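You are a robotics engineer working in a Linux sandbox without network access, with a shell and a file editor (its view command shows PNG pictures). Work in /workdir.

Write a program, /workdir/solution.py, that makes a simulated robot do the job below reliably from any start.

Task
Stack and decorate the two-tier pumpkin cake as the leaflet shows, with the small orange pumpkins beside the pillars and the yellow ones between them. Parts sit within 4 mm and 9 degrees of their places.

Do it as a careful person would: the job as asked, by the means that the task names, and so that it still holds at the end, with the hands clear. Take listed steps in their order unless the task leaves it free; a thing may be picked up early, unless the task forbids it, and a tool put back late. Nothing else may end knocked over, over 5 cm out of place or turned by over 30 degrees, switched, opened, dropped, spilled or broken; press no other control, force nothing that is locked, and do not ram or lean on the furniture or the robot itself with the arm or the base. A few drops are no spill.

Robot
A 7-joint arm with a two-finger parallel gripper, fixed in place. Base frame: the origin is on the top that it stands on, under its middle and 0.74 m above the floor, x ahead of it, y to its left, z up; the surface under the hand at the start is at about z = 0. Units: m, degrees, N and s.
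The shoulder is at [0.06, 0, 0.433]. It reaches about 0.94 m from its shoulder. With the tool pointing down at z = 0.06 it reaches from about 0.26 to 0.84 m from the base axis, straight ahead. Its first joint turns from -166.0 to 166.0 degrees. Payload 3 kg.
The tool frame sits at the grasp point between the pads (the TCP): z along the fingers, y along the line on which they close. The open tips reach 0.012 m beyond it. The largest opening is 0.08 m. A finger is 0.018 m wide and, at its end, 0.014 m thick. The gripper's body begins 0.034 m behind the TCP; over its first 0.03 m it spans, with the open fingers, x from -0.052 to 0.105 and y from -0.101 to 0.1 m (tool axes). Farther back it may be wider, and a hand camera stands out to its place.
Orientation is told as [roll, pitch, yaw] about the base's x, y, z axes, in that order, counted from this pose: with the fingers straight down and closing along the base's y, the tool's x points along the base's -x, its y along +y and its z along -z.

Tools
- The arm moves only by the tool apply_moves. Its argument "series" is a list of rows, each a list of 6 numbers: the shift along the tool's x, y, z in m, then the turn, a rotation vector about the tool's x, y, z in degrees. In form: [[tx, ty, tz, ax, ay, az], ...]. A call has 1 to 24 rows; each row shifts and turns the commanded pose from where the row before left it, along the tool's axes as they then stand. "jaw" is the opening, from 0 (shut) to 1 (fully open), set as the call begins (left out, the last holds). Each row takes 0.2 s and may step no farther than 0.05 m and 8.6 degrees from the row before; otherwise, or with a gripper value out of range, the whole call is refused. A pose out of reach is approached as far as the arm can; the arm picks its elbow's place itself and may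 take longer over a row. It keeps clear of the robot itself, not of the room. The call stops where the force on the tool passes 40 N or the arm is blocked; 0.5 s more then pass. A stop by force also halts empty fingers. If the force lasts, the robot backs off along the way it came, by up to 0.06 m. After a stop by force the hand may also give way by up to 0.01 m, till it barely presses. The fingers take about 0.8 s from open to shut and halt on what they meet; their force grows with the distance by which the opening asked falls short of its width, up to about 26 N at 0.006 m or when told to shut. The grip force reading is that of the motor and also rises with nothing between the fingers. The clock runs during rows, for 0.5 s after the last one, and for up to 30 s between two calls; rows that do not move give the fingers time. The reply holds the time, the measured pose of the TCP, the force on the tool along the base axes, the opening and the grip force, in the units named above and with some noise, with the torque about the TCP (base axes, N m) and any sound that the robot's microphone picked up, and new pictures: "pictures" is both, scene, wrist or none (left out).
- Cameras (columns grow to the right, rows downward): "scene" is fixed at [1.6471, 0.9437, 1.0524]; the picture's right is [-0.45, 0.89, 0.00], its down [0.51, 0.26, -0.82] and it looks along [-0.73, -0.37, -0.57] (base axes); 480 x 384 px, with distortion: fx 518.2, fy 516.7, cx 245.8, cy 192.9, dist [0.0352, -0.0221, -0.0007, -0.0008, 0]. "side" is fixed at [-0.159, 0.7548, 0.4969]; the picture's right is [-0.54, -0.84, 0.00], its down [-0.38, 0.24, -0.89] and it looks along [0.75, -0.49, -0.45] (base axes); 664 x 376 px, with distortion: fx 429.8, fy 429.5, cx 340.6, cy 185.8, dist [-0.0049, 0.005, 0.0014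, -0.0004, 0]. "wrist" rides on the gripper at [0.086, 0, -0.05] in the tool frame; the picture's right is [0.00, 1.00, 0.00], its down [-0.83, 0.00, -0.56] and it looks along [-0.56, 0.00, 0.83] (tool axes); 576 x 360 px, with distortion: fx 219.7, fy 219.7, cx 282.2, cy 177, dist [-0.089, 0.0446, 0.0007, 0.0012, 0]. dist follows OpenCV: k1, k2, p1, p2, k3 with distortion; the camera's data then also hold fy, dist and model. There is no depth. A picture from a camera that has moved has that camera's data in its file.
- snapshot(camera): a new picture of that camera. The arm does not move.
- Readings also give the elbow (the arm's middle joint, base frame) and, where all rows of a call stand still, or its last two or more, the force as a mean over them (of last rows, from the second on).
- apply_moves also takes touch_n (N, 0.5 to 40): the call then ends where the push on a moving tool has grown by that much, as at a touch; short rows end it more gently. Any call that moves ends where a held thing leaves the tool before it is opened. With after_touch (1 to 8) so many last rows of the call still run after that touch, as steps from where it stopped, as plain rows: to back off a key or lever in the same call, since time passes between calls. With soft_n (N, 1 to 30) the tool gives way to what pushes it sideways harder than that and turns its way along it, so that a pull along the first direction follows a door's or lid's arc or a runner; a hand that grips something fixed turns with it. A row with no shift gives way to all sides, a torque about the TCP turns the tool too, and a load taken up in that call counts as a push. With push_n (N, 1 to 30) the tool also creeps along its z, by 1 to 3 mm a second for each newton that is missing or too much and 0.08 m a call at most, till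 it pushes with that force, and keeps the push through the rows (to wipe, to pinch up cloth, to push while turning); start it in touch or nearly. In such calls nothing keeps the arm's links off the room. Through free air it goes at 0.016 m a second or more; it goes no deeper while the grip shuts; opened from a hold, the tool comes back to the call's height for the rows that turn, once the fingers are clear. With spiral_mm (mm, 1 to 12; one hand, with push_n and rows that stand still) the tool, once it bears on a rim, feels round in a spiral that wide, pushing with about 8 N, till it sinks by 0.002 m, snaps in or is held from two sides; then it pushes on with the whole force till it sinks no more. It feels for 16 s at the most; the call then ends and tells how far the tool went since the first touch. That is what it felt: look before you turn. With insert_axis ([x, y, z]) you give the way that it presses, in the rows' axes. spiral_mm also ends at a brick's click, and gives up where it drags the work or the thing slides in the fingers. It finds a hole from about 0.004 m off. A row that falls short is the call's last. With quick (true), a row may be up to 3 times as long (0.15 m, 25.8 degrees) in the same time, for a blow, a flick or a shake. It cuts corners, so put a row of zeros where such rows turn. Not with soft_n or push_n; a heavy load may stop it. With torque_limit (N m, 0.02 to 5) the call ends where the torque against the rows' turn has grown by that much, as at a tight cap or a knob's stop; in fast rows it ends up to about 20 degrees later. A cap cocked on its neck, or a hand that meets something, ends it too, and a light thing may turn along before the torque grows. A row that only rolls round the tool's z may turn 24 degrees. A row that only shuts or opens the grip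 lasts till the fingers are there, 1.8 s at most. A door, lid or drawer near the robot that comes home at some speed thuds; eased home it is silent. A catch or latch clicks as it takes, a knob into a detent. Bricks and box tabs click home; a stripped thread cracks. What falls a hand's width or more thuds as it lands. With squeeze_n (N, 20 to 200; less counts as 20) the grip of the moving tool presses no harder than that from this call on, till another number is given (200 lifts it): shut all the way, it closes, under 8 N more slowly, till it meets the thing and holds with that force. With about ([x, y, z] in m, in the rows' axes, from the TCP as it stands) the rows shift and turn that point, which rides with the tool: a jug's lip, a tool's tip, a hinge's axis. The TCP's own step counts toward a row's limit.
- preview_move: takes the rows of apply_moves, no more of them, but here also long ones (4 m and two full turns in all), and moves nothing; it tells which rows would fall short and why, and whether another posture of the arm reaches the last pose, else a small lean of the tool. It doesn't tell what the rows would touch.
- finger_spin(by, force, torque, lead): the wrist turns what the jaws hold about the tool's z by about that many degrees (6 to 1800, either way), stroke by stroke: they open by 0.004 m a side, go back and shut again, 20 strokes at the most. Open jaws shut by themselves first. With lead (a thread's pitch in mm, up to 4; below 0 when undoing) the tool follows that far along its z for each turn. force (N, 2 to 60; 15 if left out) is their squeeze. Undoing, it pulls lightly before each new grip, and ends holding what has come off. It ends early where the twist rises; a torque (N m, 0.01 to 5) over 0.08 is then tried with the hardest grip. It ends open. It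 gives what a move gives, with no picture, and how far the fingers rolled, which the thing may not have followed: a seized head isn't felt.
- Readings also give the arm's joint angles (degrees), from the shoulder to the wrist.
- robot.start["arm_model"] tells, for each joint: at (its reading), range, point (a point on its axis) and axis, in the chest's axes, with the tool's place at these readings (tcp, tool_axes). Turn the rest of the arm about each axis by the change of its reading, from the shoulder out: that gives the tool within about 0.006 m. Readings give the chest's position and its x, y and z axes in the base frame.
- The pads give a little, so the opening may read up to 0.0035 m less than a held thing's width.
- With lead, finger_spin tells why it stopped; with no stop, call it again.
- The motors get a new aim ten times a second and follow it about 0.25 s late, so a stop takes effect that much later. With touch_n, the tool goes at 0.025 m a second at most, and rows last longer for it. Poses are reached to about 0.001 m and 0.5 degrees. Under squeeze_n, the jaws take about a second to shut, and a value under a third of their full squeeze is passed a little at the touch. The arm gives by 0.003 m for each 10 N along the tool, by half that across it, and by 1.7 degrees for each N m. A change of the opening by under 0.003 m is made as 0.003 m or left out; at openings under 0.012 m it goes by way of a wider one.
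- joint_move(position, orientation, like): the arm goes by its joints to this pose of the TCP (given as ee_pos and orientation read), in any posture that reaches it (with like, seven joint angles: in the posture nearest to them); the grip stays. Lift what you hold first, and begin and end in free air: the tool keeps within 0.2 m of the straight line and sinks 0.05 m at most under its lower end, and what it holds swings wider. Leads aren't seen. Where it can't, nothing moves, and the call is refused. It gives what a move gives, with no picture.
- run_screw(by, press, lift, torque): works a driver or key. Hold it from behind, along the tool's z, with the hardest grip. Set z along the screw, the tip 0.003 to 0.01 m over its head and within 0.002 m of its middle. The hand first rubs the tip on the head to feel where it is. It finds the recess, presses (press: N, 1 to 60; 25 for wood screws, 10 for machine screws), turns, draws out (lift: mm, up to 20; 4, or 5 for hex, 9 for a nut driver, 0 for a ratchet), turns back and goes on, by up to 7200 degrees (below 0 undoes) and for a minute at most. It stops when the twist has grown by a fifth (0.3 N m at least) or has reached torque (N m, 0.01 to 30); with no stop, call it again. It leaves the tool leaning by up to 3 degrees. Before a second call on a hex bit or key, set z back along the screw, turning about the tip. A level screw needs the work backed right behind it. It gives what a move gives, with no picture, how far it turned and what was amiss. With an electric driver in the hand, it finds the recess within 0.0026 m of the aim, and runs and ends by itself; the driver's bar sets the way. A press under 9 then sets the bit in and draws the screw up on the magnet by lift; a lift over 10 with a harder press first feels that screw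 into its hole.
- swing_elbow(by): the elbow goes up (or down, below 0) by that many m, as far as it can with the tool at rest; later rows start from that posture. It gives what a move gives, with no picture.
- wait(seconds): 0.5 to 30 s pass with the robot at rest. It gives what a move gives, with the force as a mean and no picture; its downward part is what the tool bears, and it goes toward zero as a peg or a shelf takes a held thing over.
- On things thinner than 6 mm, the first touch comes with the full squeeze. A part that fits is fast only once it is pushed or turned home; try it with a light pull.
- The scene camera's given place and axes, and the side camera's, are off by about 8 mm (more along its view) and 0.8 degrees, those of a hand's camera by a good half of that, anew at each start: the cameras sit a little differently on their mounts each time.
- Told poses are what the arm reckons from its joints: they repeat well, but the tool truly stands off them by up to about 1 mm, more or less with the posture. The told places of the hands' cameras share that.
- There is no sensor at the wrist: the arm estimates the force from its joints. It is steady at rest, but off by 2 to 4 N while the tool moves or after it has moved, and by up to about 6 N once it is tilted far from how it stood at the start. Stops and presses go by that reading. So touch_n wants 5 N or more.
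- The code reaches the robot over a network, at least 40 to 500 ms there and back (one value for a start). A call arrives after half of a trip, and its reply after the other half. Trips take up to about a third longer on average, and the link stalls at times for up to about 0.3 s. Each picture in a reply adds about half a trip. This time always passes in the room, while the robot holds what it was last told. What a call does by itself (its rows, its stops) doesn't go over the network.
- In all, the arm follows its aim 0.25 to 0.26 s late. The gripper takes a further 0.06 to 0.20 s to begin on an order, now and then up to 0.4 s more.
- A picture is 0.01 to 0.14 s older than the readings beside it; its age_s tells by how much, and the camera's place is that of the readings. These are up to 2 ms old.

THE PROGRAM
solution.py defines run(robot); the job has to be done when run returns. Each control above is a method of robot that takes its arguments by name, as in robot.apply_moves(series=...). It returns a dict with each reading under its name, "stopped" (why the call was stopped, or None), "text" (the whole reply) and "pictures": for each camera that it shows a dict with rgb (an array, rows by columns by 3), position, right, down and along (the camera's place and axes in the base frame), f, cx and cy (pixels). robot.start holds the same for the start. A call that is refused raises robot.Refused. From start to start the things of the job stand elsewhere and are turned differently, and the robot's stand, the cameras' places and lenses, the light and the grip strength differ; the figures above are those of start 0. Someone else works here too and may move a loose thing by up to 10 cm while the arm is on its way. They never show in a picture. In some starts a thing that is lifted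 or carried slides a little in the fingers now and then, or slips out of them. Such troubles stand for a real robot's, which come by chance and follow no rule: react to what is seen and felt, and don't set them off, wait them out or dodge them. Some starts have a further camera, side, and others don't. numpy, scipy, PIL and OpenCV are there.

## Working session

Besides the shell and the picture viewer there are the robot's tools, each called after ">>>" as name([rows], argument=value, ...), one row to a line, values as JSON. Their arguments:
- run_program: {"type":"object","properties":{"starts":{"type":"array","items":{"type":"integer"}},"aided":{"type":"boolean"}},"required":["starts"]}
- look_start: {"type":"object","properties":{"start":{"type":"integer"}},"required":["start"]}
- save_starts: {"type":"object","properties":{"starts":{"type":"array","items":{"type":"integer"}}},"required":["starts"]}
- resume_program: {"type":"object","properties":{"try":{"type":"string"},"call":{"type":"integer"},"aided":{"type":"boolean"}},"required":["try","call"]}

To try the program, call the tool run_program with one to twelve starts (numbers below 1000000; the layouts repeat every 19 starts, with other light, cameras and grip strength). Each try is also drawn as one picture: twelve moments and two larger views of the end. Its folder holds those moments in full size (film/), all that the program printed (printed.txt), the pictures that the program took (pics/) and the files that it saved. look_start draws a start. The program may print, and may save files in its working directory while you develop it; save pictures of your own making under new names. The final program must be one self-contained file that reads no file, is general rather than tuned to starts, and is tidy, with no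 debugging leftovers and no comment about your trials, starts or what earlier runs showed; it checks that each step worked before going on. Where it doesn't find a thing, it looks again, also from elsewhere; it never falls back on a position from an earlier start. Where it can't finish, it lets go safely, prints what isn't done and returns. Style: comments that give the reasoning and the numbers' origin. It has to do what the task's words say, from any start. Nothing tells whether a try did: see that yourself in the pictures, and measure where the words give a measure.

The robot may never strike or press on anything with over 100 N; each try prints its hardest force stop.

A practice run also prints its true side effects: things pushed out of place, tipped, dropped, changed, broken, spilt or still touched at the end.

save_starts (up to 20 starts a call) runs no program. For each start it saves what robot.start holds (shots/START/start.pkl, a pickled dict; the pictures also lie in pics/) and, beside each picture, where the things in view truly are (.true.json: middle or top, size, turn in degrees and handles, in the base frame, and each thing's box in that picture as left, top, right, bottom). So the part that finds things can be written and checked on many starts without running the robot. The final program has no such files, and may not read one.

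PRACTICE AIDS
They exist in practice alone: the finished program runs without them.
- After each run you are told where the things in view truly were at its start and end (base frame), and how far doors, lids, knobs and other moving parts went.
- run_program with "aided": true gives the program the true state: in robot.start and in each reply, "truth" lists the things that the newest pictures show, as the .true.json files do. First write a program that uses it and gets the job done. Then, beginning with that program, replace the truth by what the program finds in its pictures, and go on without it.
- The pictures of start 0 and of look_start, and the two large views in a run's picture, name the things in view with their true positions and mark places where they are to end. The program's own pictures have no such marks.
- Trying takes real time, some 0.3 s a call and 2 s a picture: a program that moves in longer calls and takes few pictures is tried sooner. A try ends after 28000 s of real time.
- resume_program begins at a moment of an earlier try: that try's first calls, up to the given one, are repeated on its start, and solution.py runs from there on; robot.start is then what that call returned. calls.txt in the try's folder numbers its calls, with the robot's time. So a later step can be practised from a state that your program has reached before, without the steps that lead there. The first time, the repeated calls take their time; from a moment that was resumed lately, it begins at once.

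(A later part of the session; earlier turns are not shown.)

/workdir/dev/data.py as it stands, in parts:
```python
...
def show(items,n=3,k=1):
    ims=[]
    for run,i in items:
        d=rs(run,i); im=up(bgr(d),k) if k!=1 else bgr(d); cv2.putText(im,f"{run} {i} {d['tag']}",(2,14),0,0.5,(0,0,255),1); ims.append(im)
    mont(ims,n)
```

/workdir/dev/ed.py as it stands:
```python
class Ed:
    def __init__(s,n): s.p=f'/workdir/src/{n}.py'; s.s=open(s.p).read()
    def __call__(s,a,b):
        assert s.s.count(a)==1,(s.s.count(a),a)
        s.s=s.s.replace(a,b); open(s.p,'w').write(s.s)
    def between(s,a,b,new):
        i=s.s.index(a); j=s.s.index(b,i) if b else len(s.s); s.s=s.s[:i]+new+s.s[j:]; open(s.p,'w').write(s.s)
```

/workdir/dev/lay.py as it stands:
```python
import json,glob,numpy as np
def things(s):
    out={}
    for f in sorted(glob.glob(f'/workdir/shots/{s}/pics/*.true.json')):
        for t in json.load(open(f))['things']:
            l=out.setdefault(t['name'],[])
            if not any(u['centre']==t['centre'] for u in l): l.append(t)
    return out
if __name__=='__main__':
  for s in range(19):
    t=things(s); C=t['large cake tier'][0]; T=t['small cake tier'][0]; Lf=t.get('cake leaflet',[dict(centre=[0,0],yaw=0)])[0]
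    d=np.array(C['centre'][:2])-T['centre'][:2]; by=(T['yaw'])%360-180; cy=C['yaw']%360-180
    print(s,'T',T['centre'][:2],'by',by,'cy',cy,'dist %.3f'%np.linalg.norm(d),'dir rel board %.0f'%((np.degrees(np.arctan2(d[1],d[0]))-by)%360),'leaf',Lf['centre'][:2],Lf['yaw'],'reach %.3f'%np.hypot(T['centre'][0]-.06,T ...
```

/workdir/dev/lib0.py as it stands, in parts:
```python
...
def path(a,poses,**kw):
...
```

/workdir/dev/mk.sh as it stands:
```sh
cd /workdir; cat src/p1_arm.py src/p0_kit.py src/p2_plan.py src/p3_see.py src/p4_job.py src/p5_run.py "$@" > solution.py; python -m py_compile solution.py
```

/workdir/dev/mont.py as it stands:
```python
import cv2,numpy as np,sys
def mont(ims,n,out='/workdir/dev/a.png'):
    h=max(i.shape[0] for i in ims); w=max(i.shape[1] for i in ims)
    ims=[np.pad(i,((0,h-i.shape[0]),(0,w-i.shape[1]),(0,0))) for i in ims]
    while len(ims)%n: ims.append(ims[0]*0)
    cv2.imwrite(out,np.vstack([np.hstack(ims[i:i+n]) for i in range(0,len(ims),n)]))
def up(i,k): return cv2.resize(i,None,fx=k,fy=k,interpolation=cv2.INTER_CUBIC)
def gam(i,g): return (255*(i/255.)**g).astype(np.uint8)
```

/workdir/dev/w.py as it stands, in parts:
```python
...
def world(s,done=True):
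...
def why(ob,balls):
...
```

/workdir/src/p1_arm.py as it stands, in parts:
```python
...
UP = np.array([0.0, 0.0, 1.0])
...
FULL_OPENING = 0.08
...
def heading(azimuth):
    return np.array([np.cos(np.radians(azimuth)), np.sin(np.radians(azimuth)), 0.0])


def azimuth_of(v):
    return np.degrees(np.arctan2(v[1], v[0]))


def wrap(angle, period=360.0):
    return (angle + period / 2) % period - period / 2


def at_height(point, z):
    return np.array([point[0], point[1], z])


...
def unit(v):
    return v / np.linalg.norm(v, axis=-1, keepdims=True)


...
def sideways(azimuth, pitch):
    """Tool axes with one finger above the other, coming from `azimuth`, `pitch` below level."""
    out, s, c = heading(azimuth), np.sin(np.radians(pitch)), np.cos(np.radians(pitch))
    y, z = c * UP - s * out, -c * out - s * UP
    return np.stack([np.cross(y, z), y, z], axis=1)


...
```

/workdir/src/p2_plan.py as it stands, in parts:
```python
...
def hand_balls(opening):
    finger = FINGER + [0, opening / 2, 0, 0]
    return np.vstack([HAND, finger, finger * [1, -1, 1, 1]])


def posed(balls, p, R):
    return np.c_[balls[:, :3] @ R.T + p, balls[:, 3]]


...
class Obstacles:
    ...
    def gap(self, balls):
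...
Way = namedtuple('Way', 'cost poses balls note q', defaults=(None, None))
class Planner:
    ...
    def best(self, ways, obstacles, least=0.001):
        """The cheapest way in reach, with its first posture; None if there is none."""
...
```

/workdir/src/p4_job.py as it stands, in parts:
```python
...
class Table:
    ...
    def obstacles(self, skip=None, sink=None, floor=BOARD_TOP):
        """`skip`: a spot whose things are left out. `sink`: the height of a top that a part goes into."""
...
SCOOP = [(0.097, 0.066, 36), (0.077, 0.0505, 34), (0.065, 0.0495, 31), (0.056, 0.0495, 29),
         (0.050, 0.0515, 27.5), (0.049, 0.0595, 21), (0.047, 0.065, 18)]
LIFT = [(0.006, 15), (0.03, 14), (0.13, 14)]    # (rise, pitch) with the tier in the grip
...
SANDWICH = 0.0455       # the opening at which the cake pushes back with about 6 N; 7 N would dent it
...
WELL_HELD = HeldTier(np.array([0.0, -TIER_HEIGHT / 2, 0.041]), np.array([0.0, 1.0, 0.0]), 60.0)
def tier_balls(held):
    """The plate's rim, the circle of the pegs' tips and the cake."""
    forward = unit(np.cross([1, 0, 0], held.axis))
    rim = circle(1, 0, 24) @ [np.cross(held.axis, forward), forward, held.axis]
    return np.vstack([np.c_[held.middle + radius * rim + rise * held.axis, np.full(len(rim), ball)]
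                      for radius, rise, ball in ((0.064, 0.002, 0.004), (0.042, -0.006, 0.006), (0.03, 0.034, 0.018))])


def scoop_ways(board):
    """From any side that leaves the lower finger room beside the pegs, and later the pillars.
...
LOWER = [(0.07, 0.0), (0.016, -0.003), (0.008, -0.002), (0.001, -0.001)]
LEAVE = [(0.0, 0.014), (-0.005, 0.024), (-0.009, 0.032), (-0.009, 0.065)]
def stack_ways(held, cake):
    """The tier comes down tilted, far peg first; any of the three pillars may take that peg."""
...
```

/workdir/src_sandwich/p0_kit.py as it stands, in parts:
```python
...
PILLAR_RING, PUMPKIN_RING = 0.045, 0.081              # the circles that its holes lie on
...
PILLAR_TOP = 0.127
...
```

```bash
cd /workdir; sed -n 140,430p src/p3_see.py
```

```text
            return None, 0.0
        falls = -gaussian_filter1d(profiles[seen], 2, order=1)[:, 6:-6]
        peaks = falls.max(axis=1)
        top = (falls - 0.7 * peaks[:, None]).clip(0) * (np.abs(np.arange(falls.shape[1]) - falls.argmax(axis=1)[:, None]) < 8)
        offsets = top @ steps[6:-6] / (top.sum(axis=1) + 1e-9)
        clear = peaks > max(0.6, 0.2 * np.median(peaks))        # 0.6 a quarter pixel is twice the grain
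        slopes = np.stack([((outline(x + 0.1 * s)[0] - pixels) * normals).sum(axis=1)[seen] / 0.1
                           for s in np.diag(spreads)], axis=1)
        change, tolerance = np.zeros(len(x)), span
        for _ in range(8):
            weights = clear / (1 + ((offsets - slopes @ change) / tolerance) ** 2) ** 2 / 0.5 ** 2
            change = np.linalg.solve(slopes.T * weights @ slopes + np.eye(len(x)),
                                     slopes.T * weights @ offsets - x / spreads)
            tolerance = max(1.0, 0.7 * tolerance)
        x = x + change * spreads
    return x, np.mean(clear & (np.abs(offsets - slopes @ change) < 1.2))


def edge_normals(pixels, beside, beyond):
    """Outward normals, given a second pixel on each edge and one outside it."""
    normals = unit((beside - pixels) @ [[0, 1], [-1, 0]])
    return normals * np.sign((normals * (beyond - pixels)).sum(axis=1, keepdims=True))


COMPASS = circle(1, 0, 28)[:, :2]


def fit_body(view, name, cloud, moves, spread):
    """The outline of a convex body, which may be off by `spread` along each of the vectors `moves`.

    Returns the shift, or None if the picture doesn't show that outline there in about its size.
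    """
    pixels = view.pixels(cloud)
    if not np.isfinite(pixels).all():
        return None
    extremes = cloud[(pixels @ COMPASS.T).argmax(axis=0)]
    size = np.ptp(pixels, axis=0).min() / 2
    scale = view.focal[0] / np.linalg.norm(cloud.mean(axis=0) - view.origin)
    x, share = fit_edges(view, name, lambda x: (view.pixels(extremes + x[1:] @ moves) + x[0] * COMPASS, COMPASS),
                         [1.0] + [spread] * len(moves), np.clip(spread * scale, 2.0, max(2.5, size)))
    return x[1:] @ moves if share > 0.65 and abs(x[0]) < 0.8 + 0.15 * size else None


LEVEL = np.eye(3)[:2]


def fit_hole(view, middle, radius, spread=0.002):
    """A dark round hole near `middle`, at that height."""
    shift = fit_body(view, 'gloom', middle + circle(radius, 0, 72), LEVEL, spread)
    return None if shift is None else middle + shift


def find_hole(view, middle, radius, reach):
    pattern = [Term('shade', circle(0.4 * radius, middle[2], 5), circle(radius + 0.0018, middle[2]))]
    for place, _, _ in search(view, pattern, grid(middle, reach, radius / 2), radius / 2, least=0.55):
        return fit_hole(view, at_height(place, middle[2]), radius)
    return None


# ------------------------------------------------------------------------- finding the things

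def belly(kind):
    """The height of a pumpkin's middle in its holder, and half its height without the stem."""
    top = kind.top - (0.004 if kind is not LARGE else 0.0)
    return (kind.holder + top) / 2, (top - kind.holder) / 2


def part_cloud(kind):
    """What gives a part's outline, as it stands in its holder, and the map that shows it."""
    if kind is PILLAR:
        return 'gloom', circle(PILLAR_MOUTH, kind.top, 72)
    if kind is STICK:
        return 'cinnamon', np.vstack([circle(kind.radius, z, 48) for z in (kind.holder, kind.top)])
    middle, half = belly(kind)
    return 'sugar', np.vstack([circle(kind.radius * np.cos(a), middle + half * np.sin(a), 48)
                               for a in np.linspace(-1.5, 1.5, 25)])


def part_pattern(kind):
    if kind is PILLAR:
        shaft = np.linspace(0.05, 0.11, 4)
        return [Term('shade', circle(0.002, kind.top, 4), circle(0.0065, kind.top, 8)),
                Term('neutral', along(shaft), along(shaft, (-0.012, 0.012))),
                Term('blue', circle(0.016, kind.holder - 0.008, 8), None, 0.6)]
    if kind is STICK:
        return [Term('warm', along((0.038, 0.044, 0.05), (-0.001, 0.001)), across(0.044, 0.011)),
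                Term('blue', along((0.035, 0.045), (-0.008, 0.008)))]
    middle = belly(kind)[0]
    return [Term('vivid', across(middle, 0.65 * kind.radius), across(middle, 1.3 * kind.radius))]


def find_parts(view, kind, poses, count):
    """Parts of that shape in their holders; a list of (kind, place)."""
    name, cloud = part_cloud(kind)
    found = []
    for place, _, _ in search(view, part_pattern(kind), poses, 0.003, least=0.75, spacing=0.02, count=count + 2):
        shift = fit_body(view, name, cloud + place, LEVEL, 0.003)
        if shift is None or any(apart(place + shift, other) < 0.015 for _, other in found):
            continue
        if kind in (ORANGE, YELLOW):
            skin = view.pixels(place + shift + circle(0.008, belly(kind)[0] + 0.005))
            found.append((ORANGE if np.nanmedian(view.read('red', skin)) > 0.5 else YELLOW, place + shift))
        else:
            found.append((kind, place + shift))
    return found[:count]


def on_blue(view, poses):
    """The poses that have a blue board around them."""
    return poses[match(view, [Term('blue', circle(0.03, BOARD_TOP, 8))], poses) > 0.3]


CAKE_PATTERN = [Term('pale', np.vstack([circle(r, CAKE_TOP) for r in (0.06, 0.095)]), circle(0.122, CAKE_TOP, 24)),
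                Term('vivid', circle(0.115, 0.004, 24), None, 0.3)]     # the gold board shows on the near side
TIER_PATTERN = [Term('pale', circle(0.03, PEDESTAL_TOP + TIER_HEIGHT, 8)),
                Term('pale', circle(0.061, PEDESTAL_TOP + PLATE_THICKNESS, 16), circle(0.08, PEDESTAL_TOP, 16), 0.7),
                Term('blue', circle(0.09, 0.03, 16), None, 0.6)]


def cake_marks(filled):
    """The dark round marks of the large tier: (place, height, radius) of empty holes and pillar mouths."""
    return [(p, PILLAR_TOP, PILLAR_MOUTH) if p in filled else (p, CAKE_TOP, PILLAR_HOLE if p.kind is PILLAR else PICK_HOLE)
            for p in PLACES if p.kind is PILLAR or p not in filled]


def sight_marks(view, cake, filled, reach=0.004):
    """Where the picture shows those marks: {place: point}."""
    points = {place: find_hole(view, at_height(cake.hole(place), z), radius, reach) for place, z, radius in cake_marks(filled)}
    return {place: point for place, point in points.items() if point is not None}


def find_cake(view, near, reach, filled):
    """The large tier: roughly by its outline, then by its marks and the pumpkins on it."""
    unturned = Disc(np.zeros(3), 0.0)
    marks = [(at_height(unturned.hole(place), z), radius) for place, z, radius in cake_marks(filled)]
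    pattern = [Term('shade', np.vstack([p + circle(0.4 * r, 0, round(r / 0.0015)) for p, r in marks]),
                    np.vstack([p + circle(r + 0.002, 0, round(r / 0.001)) for p, r in marks]))]
    pumpkins = [unturned.hole(place) + 0.01 * UP for place in filled if place.kind is not PILLAR]
    if pumpkins:
        pattern.append(Term('vivid', np.vstack([p + circle(0.006, 0, 4) for p in pumpkins])))
    for rough, _, _ in search(view, CAKE_PATTERN[:1], grid(near, reach, 0.008), 0.008, least=0.5):
        for middle, yaw, _ in search(view, pattern, grid(rough, 0.015, 0.003, np.arange(0, 360, 4)), 0.003, 4):
            seen = sight_marks(view, Disc(middle, yaw), filled, 0.006)
            if len(seen) >= 3:
                fit = least_squares(lambda x: np.ravel([(Disc(at_height(x, 0), x[2]).hole(place) - p)[:2] * 1e3
                                                        for place, p in seen.items()]), [*middle[:2], yaw], loss='soft_l1')
                return Disc(at_height(fit.x, 0), fit.x[2])
    return None


def find_tier(view, near, reach):
    """The small tier on its pedestal, seen from above: roughly by its plate, then by its hole."""
    for rough, _, _ in search(view, TIER_PATTERN, grid(near, reach, 0.008), 0.008, least=0.7):
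        hole = find_hole(view, at_height(rough, PEDESTAL_TOP + TIER_HEIGHT), PICK_HOLE, 0.014)
        return None if hole is None else at_height(hole, 0)
    return None


def calibrate(views, cakes, filled):
    """The camera's mount and the cake's pose that explain the marks in all views, and the misfit.

    `cakes`: the cake as each view shows it. The mount is told to about 5 mm and 0.5 degrees, each
    pose is off by about 0.4 mm on its own, and a mark is found to 0.15 pixels.
    """
    sightings = []
    for view, cake in zip(views, cakes):
        marks = sight_marks(view, cake._replace(yaw=cakes[0].yaw + wrap(cake.yaw - cakes[0].yaw, 120)), filled, 0.007)
        sightings.append((list(marks), [p[2] for p in marks.values()], view.pixels(list(marks.values()))))

    def errors(x):
        disc, parts = Disc(at_height(x[6:8], 0), x[8]), [x[:3] / 0.005, x[3:6] / 0.008, x[9:] / 0.0004]
        for view, (places, heights, pixels), own in zip(views, sightings, x[9:].reshape(-1, 3)):
            view.remount(x[:6])
            points = np.array([at_height(disc.hole(p), z) for p, z in zip(places, heights)])
            parts.append((view.pixels(points + own) - pixels).ravel() / 0.15)
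        return np.concatenate(parts)

    x = np.r_[np.zeros(6), cakes[0].middle[:2], cakes[0].yaw, np.zeros(3 * len(views))]
    fit = least_squares(errors, x, x_scale=np.r_[[0.001] * 8, 0.3, [0.001] * 3 * len(views)], loss='soft_l1', f_scale=2)
    return fit.x[:6], Disc(at_height(fit.x[6:8], 0), fit.x[8]), np.percentile(np.abs(fit.fun), 85)



def fit_tier(view, middle, axis, squashed=0.0):
    """The small tier seen from the side, by its layers, within 5 mm and 6 degrees of the guess.

    Returns the middle of its underside, its axis and the share of its height lost in a grip, or None.
    """
    to_camera = view.origin - middle
    front = unit(to_camera - (to_camera @ axis) * axis)
    frame = np.array([front, np.cross(axis, front), axis])
    tangent = np.arccos(min(1.0, TIER_RADIUS / (to_camera @ front)))
    # (angle from the front, height, 1 or -1 where the edge faces up or down and 0 on the silhouette)
    edges = np.array([(a, z, s) for z, s in CREAM_EDGES for a in 0.8 * tangent * np.linspace(-1, 1, 7)]
                     + [(s * tangent, z, 0) for z in SPONGE_HEIGHTS for s in (-1, 1)])
    angle, height, upward = edges.T[:, :, None]
    radial = np.c_[np.cos(angle), np.sin(angle), 0 * angle]
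    steps = 0, np.where(upward, np.cross(UP, radial), UP), np.where(upward, upward * UP, radial)
    span = max(2.0, 0.004 * view.focal[0] / (np.linalg.norm(to_camera) - TIER_RADIUS / 2))

    def axes(x):
        return Rotation.from_rotvec([x[3], x[4], 0]).as_matrix().T @ frame

    def outline(x):
        points = TIER_RADIUS * radial + (height - (squashed + x[5]) * (height - TIER_HEIGHT / 2)) * UP
        pixels, beside, beyond = (view.pixels(guess + x[:3] + (points + 0.001 * step) @ axes(x)) for step in steps)
        return pixels, edge_normals(pixels, beside, beyond)

    best, least = None, 0.75
    for guess in middle + 0.004 * np.vstack([np.zeros(3), frame[::-1], -frame[::-1]]):
        x, share = fit_edges(view, 'sponge', outline, [0.004] * 3 + [0.08] * 2 + [0.001 + squashed / 4], span)
        if share > least:
            best, least = (guess + x[:3], axes(x)[2], squashed + x[5]), share
    return best


def board_edges(margin, count):
    """Points `margin` outside the tier board's edges, from its pedestal, and their outward normals."""
    (x0, y0), (x1, y1) = TIER_BOARD
    xs, ys = np.linspace(x0 + 0.02, x1 - 0.02, count), np.linspace(y0 + 0.02, y1 - 0.02, count)
    rows = np.array([(x, y, 0, 0, s, 0) for y, s in ((y0, -1), (y1, 1)) for x in xs]
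                    + [(x, y, 0, s, 0, 0) for x, s in ((x0, -1), (x1, 1)) for y in ys])
    return rows[:, :3] + margin * rows[:, 3:] + BOARD_TOP * UP, rows[:, 3:]


def find_board(view, near):
    """The pedestal's place, and the azimuth from there toward the pillars' end of the board."""
    pattern = [Term('blue', board_edges(-0.012, 10)[0], board_edges(0.016, 10)[0])]
    for middle, yaw, _ in search(view, pattern, grid(near, 0.016, 0.008, np.arange(0, 360, 4)), 0.008, 4, least=0.6):
        points, normals = board_edges(0.0, 14)
        facing = normals @ turned('z', yaw).T @ (view.origin - middle) > (points * normals).sum(axis=1)
        points[facing, 2] = 0.0         # where the board's side shows, the blue ends on the table

        def outline(x):
            pixels, beside, beyond = (view.pixels(middle + at_height(x, 0) + (points + step) @ turned('z', yaw + x[2]).T)
                                      for step in (0, 0.001 * np.cross(normals, UP), 0.001 * normals))
            return pixels, edge_normals(pixels, beside, beyond)

        x, share = fit_edges(view, 'bluish', outline, [0.005, 0.005, 2.0], 6.0)
        if share > 0.6:
            return Pose(middle + at_height(x, 0), yaw + x[2])
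    return None


def on_leaflet(across, up):
    """Points on the leaflet's face, from the middle of its lower edge; it leans back along x."""
    return np.array([[s * np.sin(np.radians(LEAFLET_LEAN)), y, s * np.cos(np.radians(LEAFLET_LEAN))]
                     for y in across for s in up])


def find_leaflet(view, middle, near=None, least=0.8):
    """The middle of the leaflet's lower edge and its yaw. It is white on wood and faces the cake."""
    half, heights = LEAFLET_SIZE[0] / 2, np.linspace(0.02, 0.16, 6)
    row = np.linspace(-half + 0.02, half - 0.02, 16)
    pattern = [Term('neutral', on_leaflet(row, [0.014]), on_leaflet(row, [0]) - [0.014, 0, 0]),
               Term('neutral', on_leaflet([0.014 - half, half - 0.014], heights),
                    on_leaflet([-0.016 - half, half + 0.016], heights))]
    if near:
        poses = grid(near.middle, 0.036, 0.012, near.yaw + np.arange(-8, 9, 4))
    else:
        poses = grid(middle, 0.33, 0.012, np.arange(-32, 33, 4))
        poses[:, 2] += azimuth_of(poses[:, :2].T - middle[:2, None])
    for foot, yaw, _ in search(view, pattern, poses, 0.012, 4, least=least):
        return Pose(foot, yaw)
    return None


def blue_patches(view, middle):
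    """The two boards that flank the cake, each as the points of the table that it covers."""
    poses = grid(middle, 0.5, 0.02)
    side = round(len(poses) ** 0.5)
    blue = view.read('blue', view.pixels(poses + BOARD_TOP * UP)).reshape(side, side) > 0.5
    count, labels = cv2.connectedComponents(cv2.dilate(blue.astype(np.uint8), np.ones((2, 2))))
    patches = [poses[((labels == label) & blue).ravel()] for label in range(1, count)]
    patches = [p for p in patches if len(p) > 25 and apart(p.mean(axis=0), middle) < 0.45]
    return sorted(patches, key=len)[-2:]


def stands_in(view, kind, hole):
    """Whether the picture shows the part where it is when fully sunk into that hole."""
    rise = hole[2] - kind.sunk - kind.foot
    if kind is PILLAR:
        return find_hole(view, at_height(hole, kind.top + rise), PILLAR_MOUTH, 0.003) is not None
    if kind is STICK:
        heights = kind.top + rise - np.array([0.003, 0.008, 0.013])
        pattern = [Term('shade', along(heights, (-0.001, 0.001)), along(heights, (-0.008, 0.008)))]
    else:
        middle = belly(kind)[0] + rise
        pattern = [Term('vivid', across(middle, 0.65 * kind.radius), None),
                   Term('sugar', across(middle, 0.75 * kind.radius), across(middle, 1.3 * kind.radius), 40.0)]
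    return bool(search(view, pattern, grid(hole, 0.002, 0.002), 0.001, least=0.7))
```

```bash
cd /workdir; cat > dev/t.py <<'EOF'
import sys; sys.path.insert(0,'/workdir/dev')
from ed import Ed
e=Ed('p2_plan'); e("HAND_CORNER = np.array([0.0, -0.092, -0.046, 0.010])    # the lowest ball when the fingers lie one above the other\n","")
e=Ed('p4_job')
e.between("def scoop_ways(board):","PUSH_OPENING =",'''def scoop_poses(middle, azimuth):
    """From above, under the plate, and up again."""
    poses = []
    for reach, height, pitch in SCOOP:
        R = sideways(azimuth, pitch)
        poses.append((at_height(middle + reach * heading(azimuth), height) + R @ [0, FULL_OPENING / 2, 0.005], R))
    lifted = [(poses[-1][0] + rise * UP, sideways(azimuth, pitch)) for rise, pitch in LIFT]
    return [(poses[0][0] + 0.1 * UP, poses[0][1])] + poses + lifted


''')
e.between("def stack_ways(held, cake):",None,'''def stack_poses(held, cake, pillar, pitch):
    """The tier comes down tilted, and its far peg goes first, into the pillar at that azimuth."""
    far = wrap(held.offset - 180, 120) + 180
    toward = np.array([np.sin(np.radians(far)), 0, -np.cos(np.radians(far))])
    peg = held.middle + PILLAR_RING * unit(toward - (toward @ held.axis) * held.axis)
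    R = sideways(pillar + far, pitch)
    seated = at_height(cake.middle + PILLAR_RING * heading(pillar), PILLAR_TOP) - R @ peg
    return [(seated + rise * UP + shift * heading(pillar + far), R) for rise, shift in LOWER + LEAVE]


def carry_poses(first, last, height):
    """Stops between two poses, close enough for joint moves to keep the tier level."""
    start = azimuth_of(-first[1][:, 2])
    turn = wrap(azimuth_of(-last[1][:, 2]) - start)
    return [(at_height(first[0] + share * (last[0] - first[0]), height), sideways(start + share * turn, LIFT[-1][1]))
            for share in np.linspace(0, 1, int(abs(turn) / 25) + 3)]


Journey = namedtuple('Journey', 'azimuth offset pillar pitch height')


def tier_ways(board, cake):
    """The whole journey at once, as the wrist must not flip on it.

    The pegs can't be seen; they lie 60 and 180 degrees from the board's long axis. Midway between
    two of them the tier tips straight; from nearer to one it tends to roll off sideways.
    """
    spread, gripping = hand_balls(FULL_OPENING), hand_balls(SANDWICH)
    holding = np.vstack([gripping, tier_balls(WELL_HELD)])
    for side, off in itertools.product((0, 120, 240), (0, -4, 4, -8, 8, -13, 13, -19, 19, -26, 26)):
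        azimuth, held = board.yaw + side + off, WELL_HELD._replace(offset=60 + off)
        taking = scoop_poses(board.middle, azimuth)
        for pillar, pitch, height in itertools.product(cake.yaw + np.array([0, 120, 240]), (14, 15, 16.5, 18), (0.24, 0.3)):
            seating = stack_poses(held, cake, pillar, pitch)
            carry = carry_poses(taking[-1], seating[0], height)
            balls = ([spread] * (1 + len(SCOOP)) + [holding] * (len(LIFT) + len(carry) + 1)
                     + [gripping] * (len(LOWER) - 1) + [spread] * len(LEAVE))
            yield Way(abs(off) / 15 + 0.4 * (pitch - 14) + height, taking + carry + seating, balls,
                      Journey(azimuth, held.offset, pillar, pitch, height))
''')
EOF
python dev/t.py; sh dev/mk.sh; cat dev/lib.py | head -30
cat > dev/t2.py <<'EOF'
import sys,time; sys.path.insert(0,'/workdir/dev')
from w import *
for s in map(int,sys.argv[1:]):
    w,pl=world(s); ob=w.obstacles(skip=w.board.middle,floor=-0.01); t=time.time()
    way=pl.best(tier_ways(w.board,w.cake),ob,0.0005)
    if not way: print(s,'none'); continue
    j=way.note; g=[ob.gap(posed(b,*p)) for p,b in zip(way.poses,way.balls)]; i=int(np.argmin(g))
    print(s,'%.0fs cost %.2f az %.0f rel %.0f off %.0f pillar %.0f pitch %.1f h %.2f'%(time.time()-t,way.cost,j.azimuth%360,(j.azimuth-w.board.yaw)%360,j.offset,(j.pillar-w.cake.yaw)%360,j.pitch,j.height),i,len(g),why(ob,posed(way.balls[i],*way.poses[i])),np.round(way.q),flush=True)
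EOF
(python dev/t2.py 0 1 2 3 4 5 6 7 8 > /tmp/a.txt &  python dev/t2.py 9 10 11 12 13 14 15 16 17 18 > /tmp/b.txt; wait); cat /tmp/a.txt /tmp/b.txt
```

```text
import sys,time,warnings
exec(''.join(open(f'/workdir/src/{n}.py').read() for n in ('p1_arm','p0_kit','p2_plan','p3_see','p4_job')))
from data import *
np.set_printoptions(suppress=True,precision=2,linewidth=200)
def fingers(d):
    f=np.vstack([FINGER,[[x,y,-0.046,0.003] for x in(-0.009,0.009) for y in (0.014,0.03)]])+[0,d['w']/2,0,0.0015]
    return [posed(f*[1,s,1,1],d['ee_pos'],d['R']) for s in (1,-1)]
def V(d,mount=np.zeros(6)): return View(d,mount,fingers(d) if 'w' in d else ())
def T(d,name): return [t for t in d['truth'] if t['name']==name]
M=pickle.load(open('/workdir/dev/mounts.pkl','rb'))
NM={'pillar':'cake pillar','orange pumpkin':'small sugar pumpkin','yellow pumpkin':'small sugar pumpkin','large pumpkin':'large sugar pumpkin','cinnamon stick':'cinnamon stick'}
KIND={k.name:k for k in (PILLAR,ORANGE,YELLOW,LARGE,STICK)}
def patch(d,v,P,r=30,k=3,text=''):
    u=v.pixels(P); im=up(cv2.getRectSubPix(bgr(d),(2*r,2*r),tuple(map(float,u))),k); cv2.drawMarker(im,(r*k,r*k),(0,255,0),0,8,1)
    cv2.putText(im,text,(2,12),0,0.45,(0,0,255),1); return im
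0 9s cost 3.24 az 112 rel 19 off 79 pillar 240 pitch 14.0 h 0.24 2 22   1r12 f 30 [  34.   59.    0.   68.  -54.   77. -143.]
1 15s cost 2.84 az 189 rel 139 off 79 pillar 120 pitch 14.0 h 0.24 20 26   2r12 f103 [-44.  40.  -0. 103.  94.  40. -42.]
2 7s cost 2.52 az 231 rel 146 off 86 pillar 120 pitch 15.0 h 0.24 22 27  10r103f 98 [ 13.  34.   0. 114. 114.  33. -52.]
3 12s cost 3.21 az 114 rel 19 off 79 pillar 240 pitch 14.0 h 0.24 2 22   1r12 f 30 [  36.   56.    0.   73.  -55.   76. -141.]
4 9s cost 2.51 az 236 rel 146 off 86 pillar 120 pitch 15.0 h 0.24 21 26  10r103f 98 [ 12.  38.   0. 106. 103.  35. -45.]
5 13s cost 3.70 az 117 rel 26 off 86 pillar 240 pitch 14.0 h 0.24 3 22   1r12 f 26 [  33.   58.    0.   70.  -57.   73. -145.]
6 12s cost 2.85 az 232 rel 139 off 79 pillar 120 pitch 14.0 h 0.24 20 26   2r12 f103 [ 12.  35.   0. 111. 110.  33. -49.]
7 13s cost 3.28 az 120 rel 19 off 79 pillar 240 pitch 14.0 h 0.24 2 22   1r12 f 30 [  35.   55.    0.   75.  -58.   71. -143.]
8 9s cost 2.52 az 230 rel 146 off 86 pillar 120 pitch 15.0 h 0.24 22 27  10r103f 98 [ 13.  33.   0. 114. 115.  32. -52.]
9 11s cost 2.49 az 187 rel 146 off 86 pillar 120 pitch 15.0 h 0.24 21 26  10r103f 98 [-43.  36.   0. 110. 100.  39. -47.]
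10 12s cost 2.53 az 224 rel 146 off 86 pillar 120 pitch 15.0 h 0.24 22 27  10r103f 98 [ 14.  33.   0. 113. 124.  29. -56.]
11 14s cost 2.84 az 240 rel 139 off 79 pillar 120 pitch 14.0 h 0.24 20 26   2r12 f103 [ 10.  41.  -0. 101.  95.  38. -41.]
12 10s cost 2.85 az 228 rel 139 off 79 pillar 120 pitch 14.0 h 0.24 20 26   2r12 f103 [  6.  35.   0. 111. 108.  35. -49.]
13 7s cost 2.52 az 232 rel 146 off 86 pillar 120 pitch 15.0 h 0.24 21 26  10r103f 98 [ 13.  32.   0. 116. 114.  34. -54.]
14 13s cost 2.51 az 260 rel 146 off 86 pillar 120 pitch 15.0 h 0.24 20 25  10r103f 98 [  4.  55.  -0.  76.  68.  58. -30.]
15 10s cost 2.27 az 250 rel 146 off 86 pillar 120 pitch 14.0 h 0.24 21 26   8r103f 96 [  2.  46.  -0.  92.  77.  50. -37.]
16 8s cost 2.85 az 234 rel 139 off 79 pillar 120 pitch 14.0 h 0.24 20 26   2r12 f103 [ 12.  36.   0. 109. 107.  34. -48.]
17 13s cost 2.27 az 251 rel 146 off 86 pillar 120 pitch 14.0 h 0.24 21 26   8r103f 96 [  2.  49.  -0.  88.  76.  51. -35.]
18 7s cost 2.51 az 237 rel 146 off 86 pillar 120 pitch 15.0 h 0.24 8 26  10box f 31 [ 11.  38.   0. 107. 101.  37. -45.]
```

```bash
cd /workdir; for s in 5 11 2 0 9 12; do echo == $s; grep -n -A12 measure_tier runs/092_start$s/log.txt | grep -v "^--" | cut -c1-230 | grep -v "locate_cake\|overview\|look_at_b\|pick\|come_over" | head -9; done; cat dev/data.py | head -40
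```

```text
== 5
35:  406 c245 measure_tier [0.2 0.1 0. ] 91.1 ([0.775, 0.211, 0.073], -179.0, 0)
36:  428 c255 measure_tier [-3.8  6.7  0. ] 91.2 ([0.771, 0.217, 0.073], -178.0, 0)
37-  455 c270 sight_held_tier [  1.  -28.8  40.2] [-0.2 57.2  3.3] -34 0.045 8.0 ([0.778, 0.203, 0.113], -177.0, 18) [  40.   76.  -11.   56.  -65.   81. -140.]
38-  461 c273 sight_held_tier [  0.8 -28.7  40.2] [-0.3 57.2  3.3] -34 0.045 8.0 ([0.468, 0.246, 0.229], -179.0, 17) [  56.   32.    1.  116.  -56.   94. -116.]
39-  482 c285 TROUBLE in stack_tier the small tier does not sit on its pillars pic 40
40-  482 c285 back_off 
45:  515 c300 TROUBLE in measure_tier the small tier is not on its pedestal pic 47
46-  515 c300 back_off 
51:  550 c315 TROUBLE in measure_tier the small tier is not on its pedestal pic 54
== 11
35:  473 c251 measure_tier [ 0.3 -0.2  0. ] 101.4 ([0.781, 0.246, 0.073], -169.0, 0)
36:  498 c262 measure_tier [-4.7  6.1  0. ] 101.4 ([0.776, 0.253, 0.073], -167.0, 0)
37-  519 c274    STOP apply_moves stopped in row 2: the held thing left the tool; the commanded pose is  [3.5, 0.4, -3.8]
38-  526 c277 sight_held_tier [  0.4 -27.8  40. ] [ 0.  57.3  1.7] -40 0.0452 6.7 ([0.783, 0.239, 0.114], -166.0, 16) [  41.   78.  -11.   52.  -65.   80. -142.]
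39-  534 c280 sight_held_tier [  0.4 -27.4  40.4] [ 0.  57.3  1.4] -40 0.0452 6.9 ([0.469, 0.248, 0.228], -177.0, 16) [  56.   35.    0.  112.  -52.   97. -117.]
40-  557 c292 stack_tier [0.466, 0.256, 0.148] 179.0 0
43-  603 c317 set_in [1.7 1.7] [0.161, 0.215] 0
46-  648 c342 set_in [0.7 1.7] [0.201, 0.241] 0
47-  648 c342 END cpu 39
== 2
33:  379 c242 measure_tier [-0.2  0.1  0. ] 84.5 ([0.733, 0.237, 0.073], 175.0, 0)
34:  399 c253 measure_tier [-2.2  8.9  0. ] 84.5 ([0.731, 0.246, 0.073], 173.0, 0)
35-  427 c268 sight_held_tier [  0.6 -29.2  38.3] [-0.1 57.2  3.7] -34 0.0462 6.4 ([0.737, 0.231, 0.113], 174.0, 18) [  42.   80.   -9.   49.  -60.   91. -140.]
36-  433 c271 sight_held_tier [  0.4 -29.4  38.4] [-0.2 57.2  3.7] -34 0.0462 6.0 ([0.469, 0.247, 0.229], 180.0, 18) [  56.   32.    1.  116.  -56.   93. -116.]
37-  436 c273    STOP apply_moves stopped in row 1: the held thing left the tool; the commanded pose is  [1.7, -1.6, -0.9]
38-  454 c285 stack_tier [0.466, 0.256, 0.148] 180.0 0
41-  490 c308 set_in [0.3 0.6] [0.161, 0.215] 0
44-  533 c331 set_in [ 1.3 -0.4] [0.201, 0.241] 0
45-  533 c331 END cpu 50
== 0
33:  382 c240 measure_tier [-0.2 -0.2  0. ] 93.2 ([0.757, 0.209, 0.073], -177.0, 0)
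34:  404 c251 measure_tier [-3.1  5.7  0. ] 93.2 ([0.754, 0.214, 0.073], -175.0, 0)
35-  425 c263    STOP apply_moves stopped in row 3: the held thing left the tool; the commanded pose is  [1.3, -5.5, -3.2]
36-  429 c265    STOP apply_moves stopped in row 5: the held thing left the tool; the commanded pose is  [0.3, -4.5, -1.5]
37-  430 c265 TROUBLE in stack_tier the thing is not in the fingers pic 37
38-  430 c265 back_off 
43:  467 c282 TROUBLE in measure_tier the small tier is not on its pedestal pic 45
44-  467 c282 back_off 
49:  502 c299 TROUBLE in measure_tier the small tier is not on its pedestal pic 53
== 9
33:  378 c243 measure_tier [0.  0.4 0. ] 41.4 ([0.657, -0.397, 0.073], 131.0, 0)
34:  399 c254 measure_tier [4.1 8.  0. ] 41.4 ([0.661, -0.389, 0.073], 131.0, 0)
35-  418 c265    STOP apply_moves stopped in row 3: the held thing left the tool; the commanded pose is  [2.5, -0.2, 1.3]
36-  420 c266    STOP apply_moves stopped in row 3: the held thing left the tool; the commanded pose is  [2.4, 0.1, -0.3]
37-  422 c267 TROUBLE in stack_tier the thing is not in the fingers pic 38
38-  425 c268 back_off 
43:  459 c285 TROUBLE in measure_tier the small tier is not on its pedestal pic 46
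44-  459 c285 back_off 
49:  495 c302 TROUBLE in measure_tier the small tier is not on its pedestal pic 54
== 12
33:  439 c238 measure_tier [ 0.  -0.3  0. ] 89.3 ([0.766, 0.165, 0.073], 179.0, 0)
34:  463 c249 measure_tier [-3.2  7.   0. ] 89.2 ([0.762, 0.173, 0.073], -179.0, 0)
35-  486 c261    STOP apply_moves stopped in row 3: the held thing left the tool; the commanded pose is  [0.9, -2.4, -0.6]
36-  496 c265 TROUBLE in sight_held_tier the small tier sits badly in the grip pic 38
37-  496 c265 back_off 
38-  521 c277 put_back 
import pickle,glob,cv2,numpy as np
from mont import *
def files(s,tag='*'): return sorted(glob.glob(f'/workdir/runs/06[56]_start{s}/s???_{tag}.pkl'))
def load(f):
    d=pickle.load(open(f,'rb')); d['rgb']=cv2.imdecode(d['png'],1); return d
def shots(s,tag='*'): return [load(f) for f in files(s,tag)]
def start(s): return pickle.load(open(f'/workdir/shots/{s}/start.pkl','rb'))
def bgr(d): return d['rgb'][...,::-1].copy()
def rs(run,n):
    d=load(glob.glob(f'/workdir/runs/{run}/s{n:03d}_*.pkl')[0]); return d
def show(items,n=3,k=1):
    ims=[]
    for run,i in items:
        d=rs(run,i); im=up(bgr(d),k) if k!=1 else bgr(d); cv2.putText(im,f"{run} {i} {d['tag']}",(2,14),0,0.5,(0,0,255),1); ims.append(im)
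    mont(ims,n)
```

```bash
cd /workdir; for s in 5 11; do echo == $s; awk -v s=$s '(s==5&&$1>=258&&$1<=286)||(s==11&&$1>=280&&$1<=292)' runs/092_start$s/all.txt | cut -c1-140; done; cd dev; python -c "
from data import *
show([('092_start5',i) for i in (37,38,39,40,41,42)],3)"
```

```text
== 5
== 11awk: fatal: cannot open file `runs/092_start5/all.txt' for reading: No such file or directory
awk: fatal: cannot open file `runs/092_start11/all.txt' for reading: No such file or directory
```

View /workdir/dev/a.png

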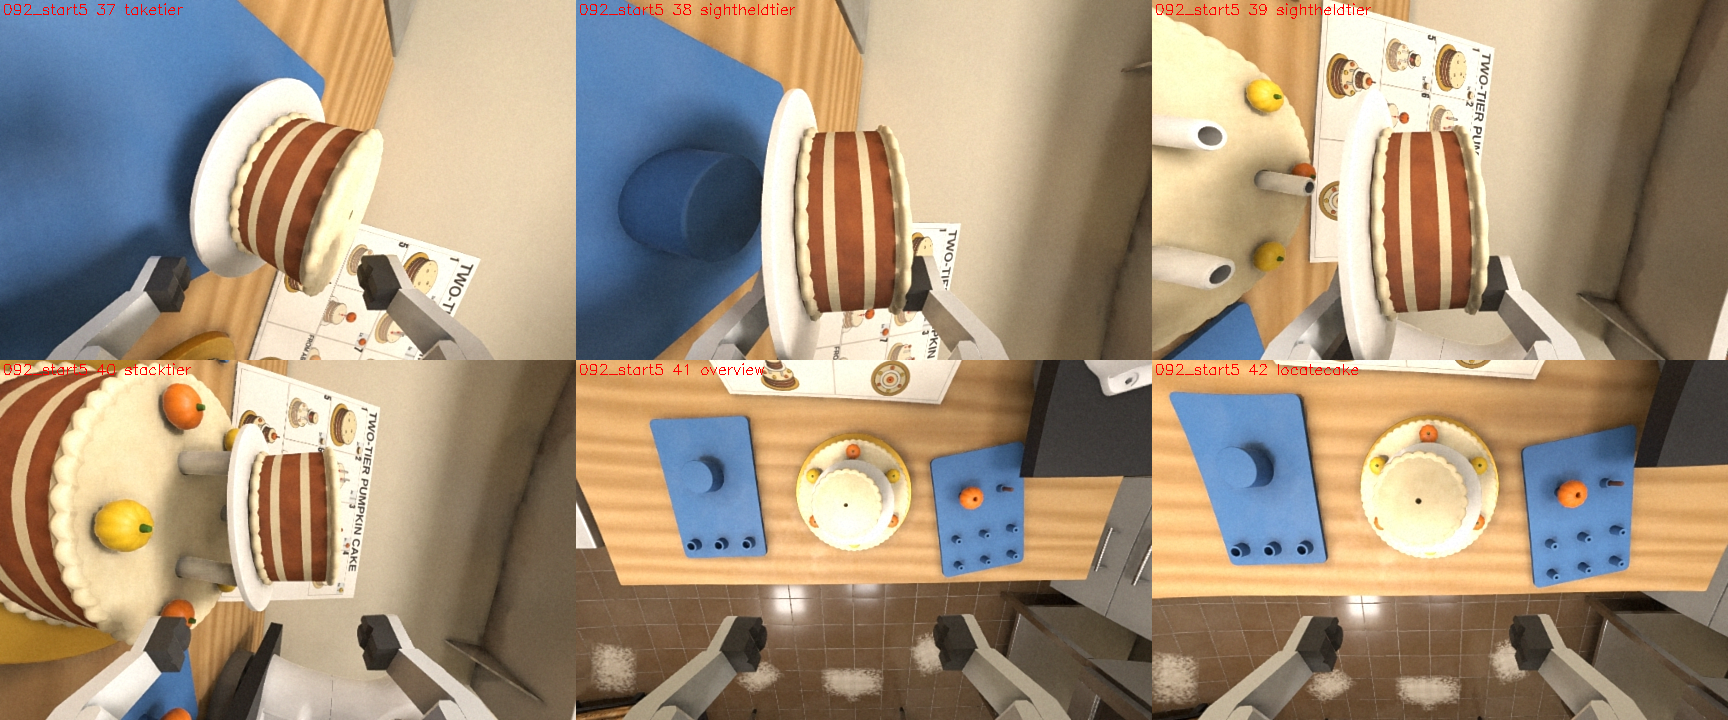

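```bash
cd /workdir; cat > dev/t.py <<'EOF'
import sys,time; sys.path.insert(0,'/workdir/dev')
from w import *
w,pl=world(0); ob=w.obstacles(skip=w.board.middle,floor=-0.01)
for off in (60,55,50,45,40):
    row=[]
    for pitch in (14,16,17,18,19,20,21,22):
        P=stack_poses(WELL_HELD._replace(offset=off),w.cake,w.cake.yaw+120,pitch)
        g=[ob.gap(posed(hand_balls(SANDWICH if i<len(LOWER) else 0.08),*p)) for i,p in enumerate(P)]
        row.append('%5.1f@%d'%(min(g)*1e3,np.argmin(g)))
    print(off,*row)
EOF
python dev/t.py; grep -h "c2[56]\|^2[56][0-9] " runs/09[3-9]_start*/all.txt 2>/dev/null | head -0; ls runs | tail -40 | tr '\n' ' '; grep -h "jaw 0.04" runs/*/all.txt | cut -c1-150 | head -40
```

```text
60  -6.2@2  -4.7@3  -3.8@3  -2.1@3  -0.1@3   2.1@3   4.4@3   6.8@3
55  -5.3@2  -3.7@3  -2.9@3  -1.4@3   0.5@3   2.6@3   4.9@3   7.2@3
50  -5.0@2  -3.3@3  -2.6@3  -1.1@3   0.7@3   2.8@3   5.0@3   7.2@3
45  -1.7@2  -0.0@3   0.6@3   1.7@3   3.1@3   4.8@3   6.8@3   8.8@3
40   3.6@2   5.2@3   5.6@3   6.4@3   7.5@3   8.8@3  10.3@3  12.0@3
084_start9 085_start0 086_start0 087_start0 088_start0 089_start0 090_start0 091_start0 092_start0 092_start11 092_start12 092_start2 092_start5 092_start9 093_start0 094_start0 095_start0 096_start0 097_start0 098_start0 099_start11 100_start0 101_start11 102_start11 103_start11 104_start11 105_start0 105_start11 106_start0 107_start2 108_start2 109_start2 110_start0 111_start0 112_start0 113_start5 114_start5 115_start5 116_start5 117_start2 26 apply 3 jaw 0.0400 415.7 [0.7212, 0.2444, 0.1077] [70.2, 0.0, -134.8] [1.7, -6.1, 0.2] 0.04 0.1 
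25 apply 3 jaw 0.0480 453.9 [0.7259, 0.179, 0.1017] [74.8, -0.1, -56.9] [1.2, -0.8, 0.9] 0.0478 0.0 
27 apply 2 jaw 0.0420 456.2 [0.7258, 0.1787, 0.0983] [72.9, 0.1, -56.8] [1.6, -0.9, 0.2] 0.0419 0.0 
20 apply 3 jaw 0.0470 445.0 [0.7295, 0.1818, 0.0993] [72.1, -0.1, -56.9] [0.8, -1.5, 0.4] 0.0473 0.1 
22 apply 1 jaw 0.0400 447.6 [0.729, 0.1815, 0.0962] [71.2, 0.0, -56.9] [1.3, -0.5, 0.2] 0.0403 0.2 
```

```bash
cd /workdir/dev; python -c "
from data import *
show([('092_start0',i) for i in (38,39,43)]+[('092_start9',i) for i in (39,40,44)],3)"
```

```text
(no output)
```

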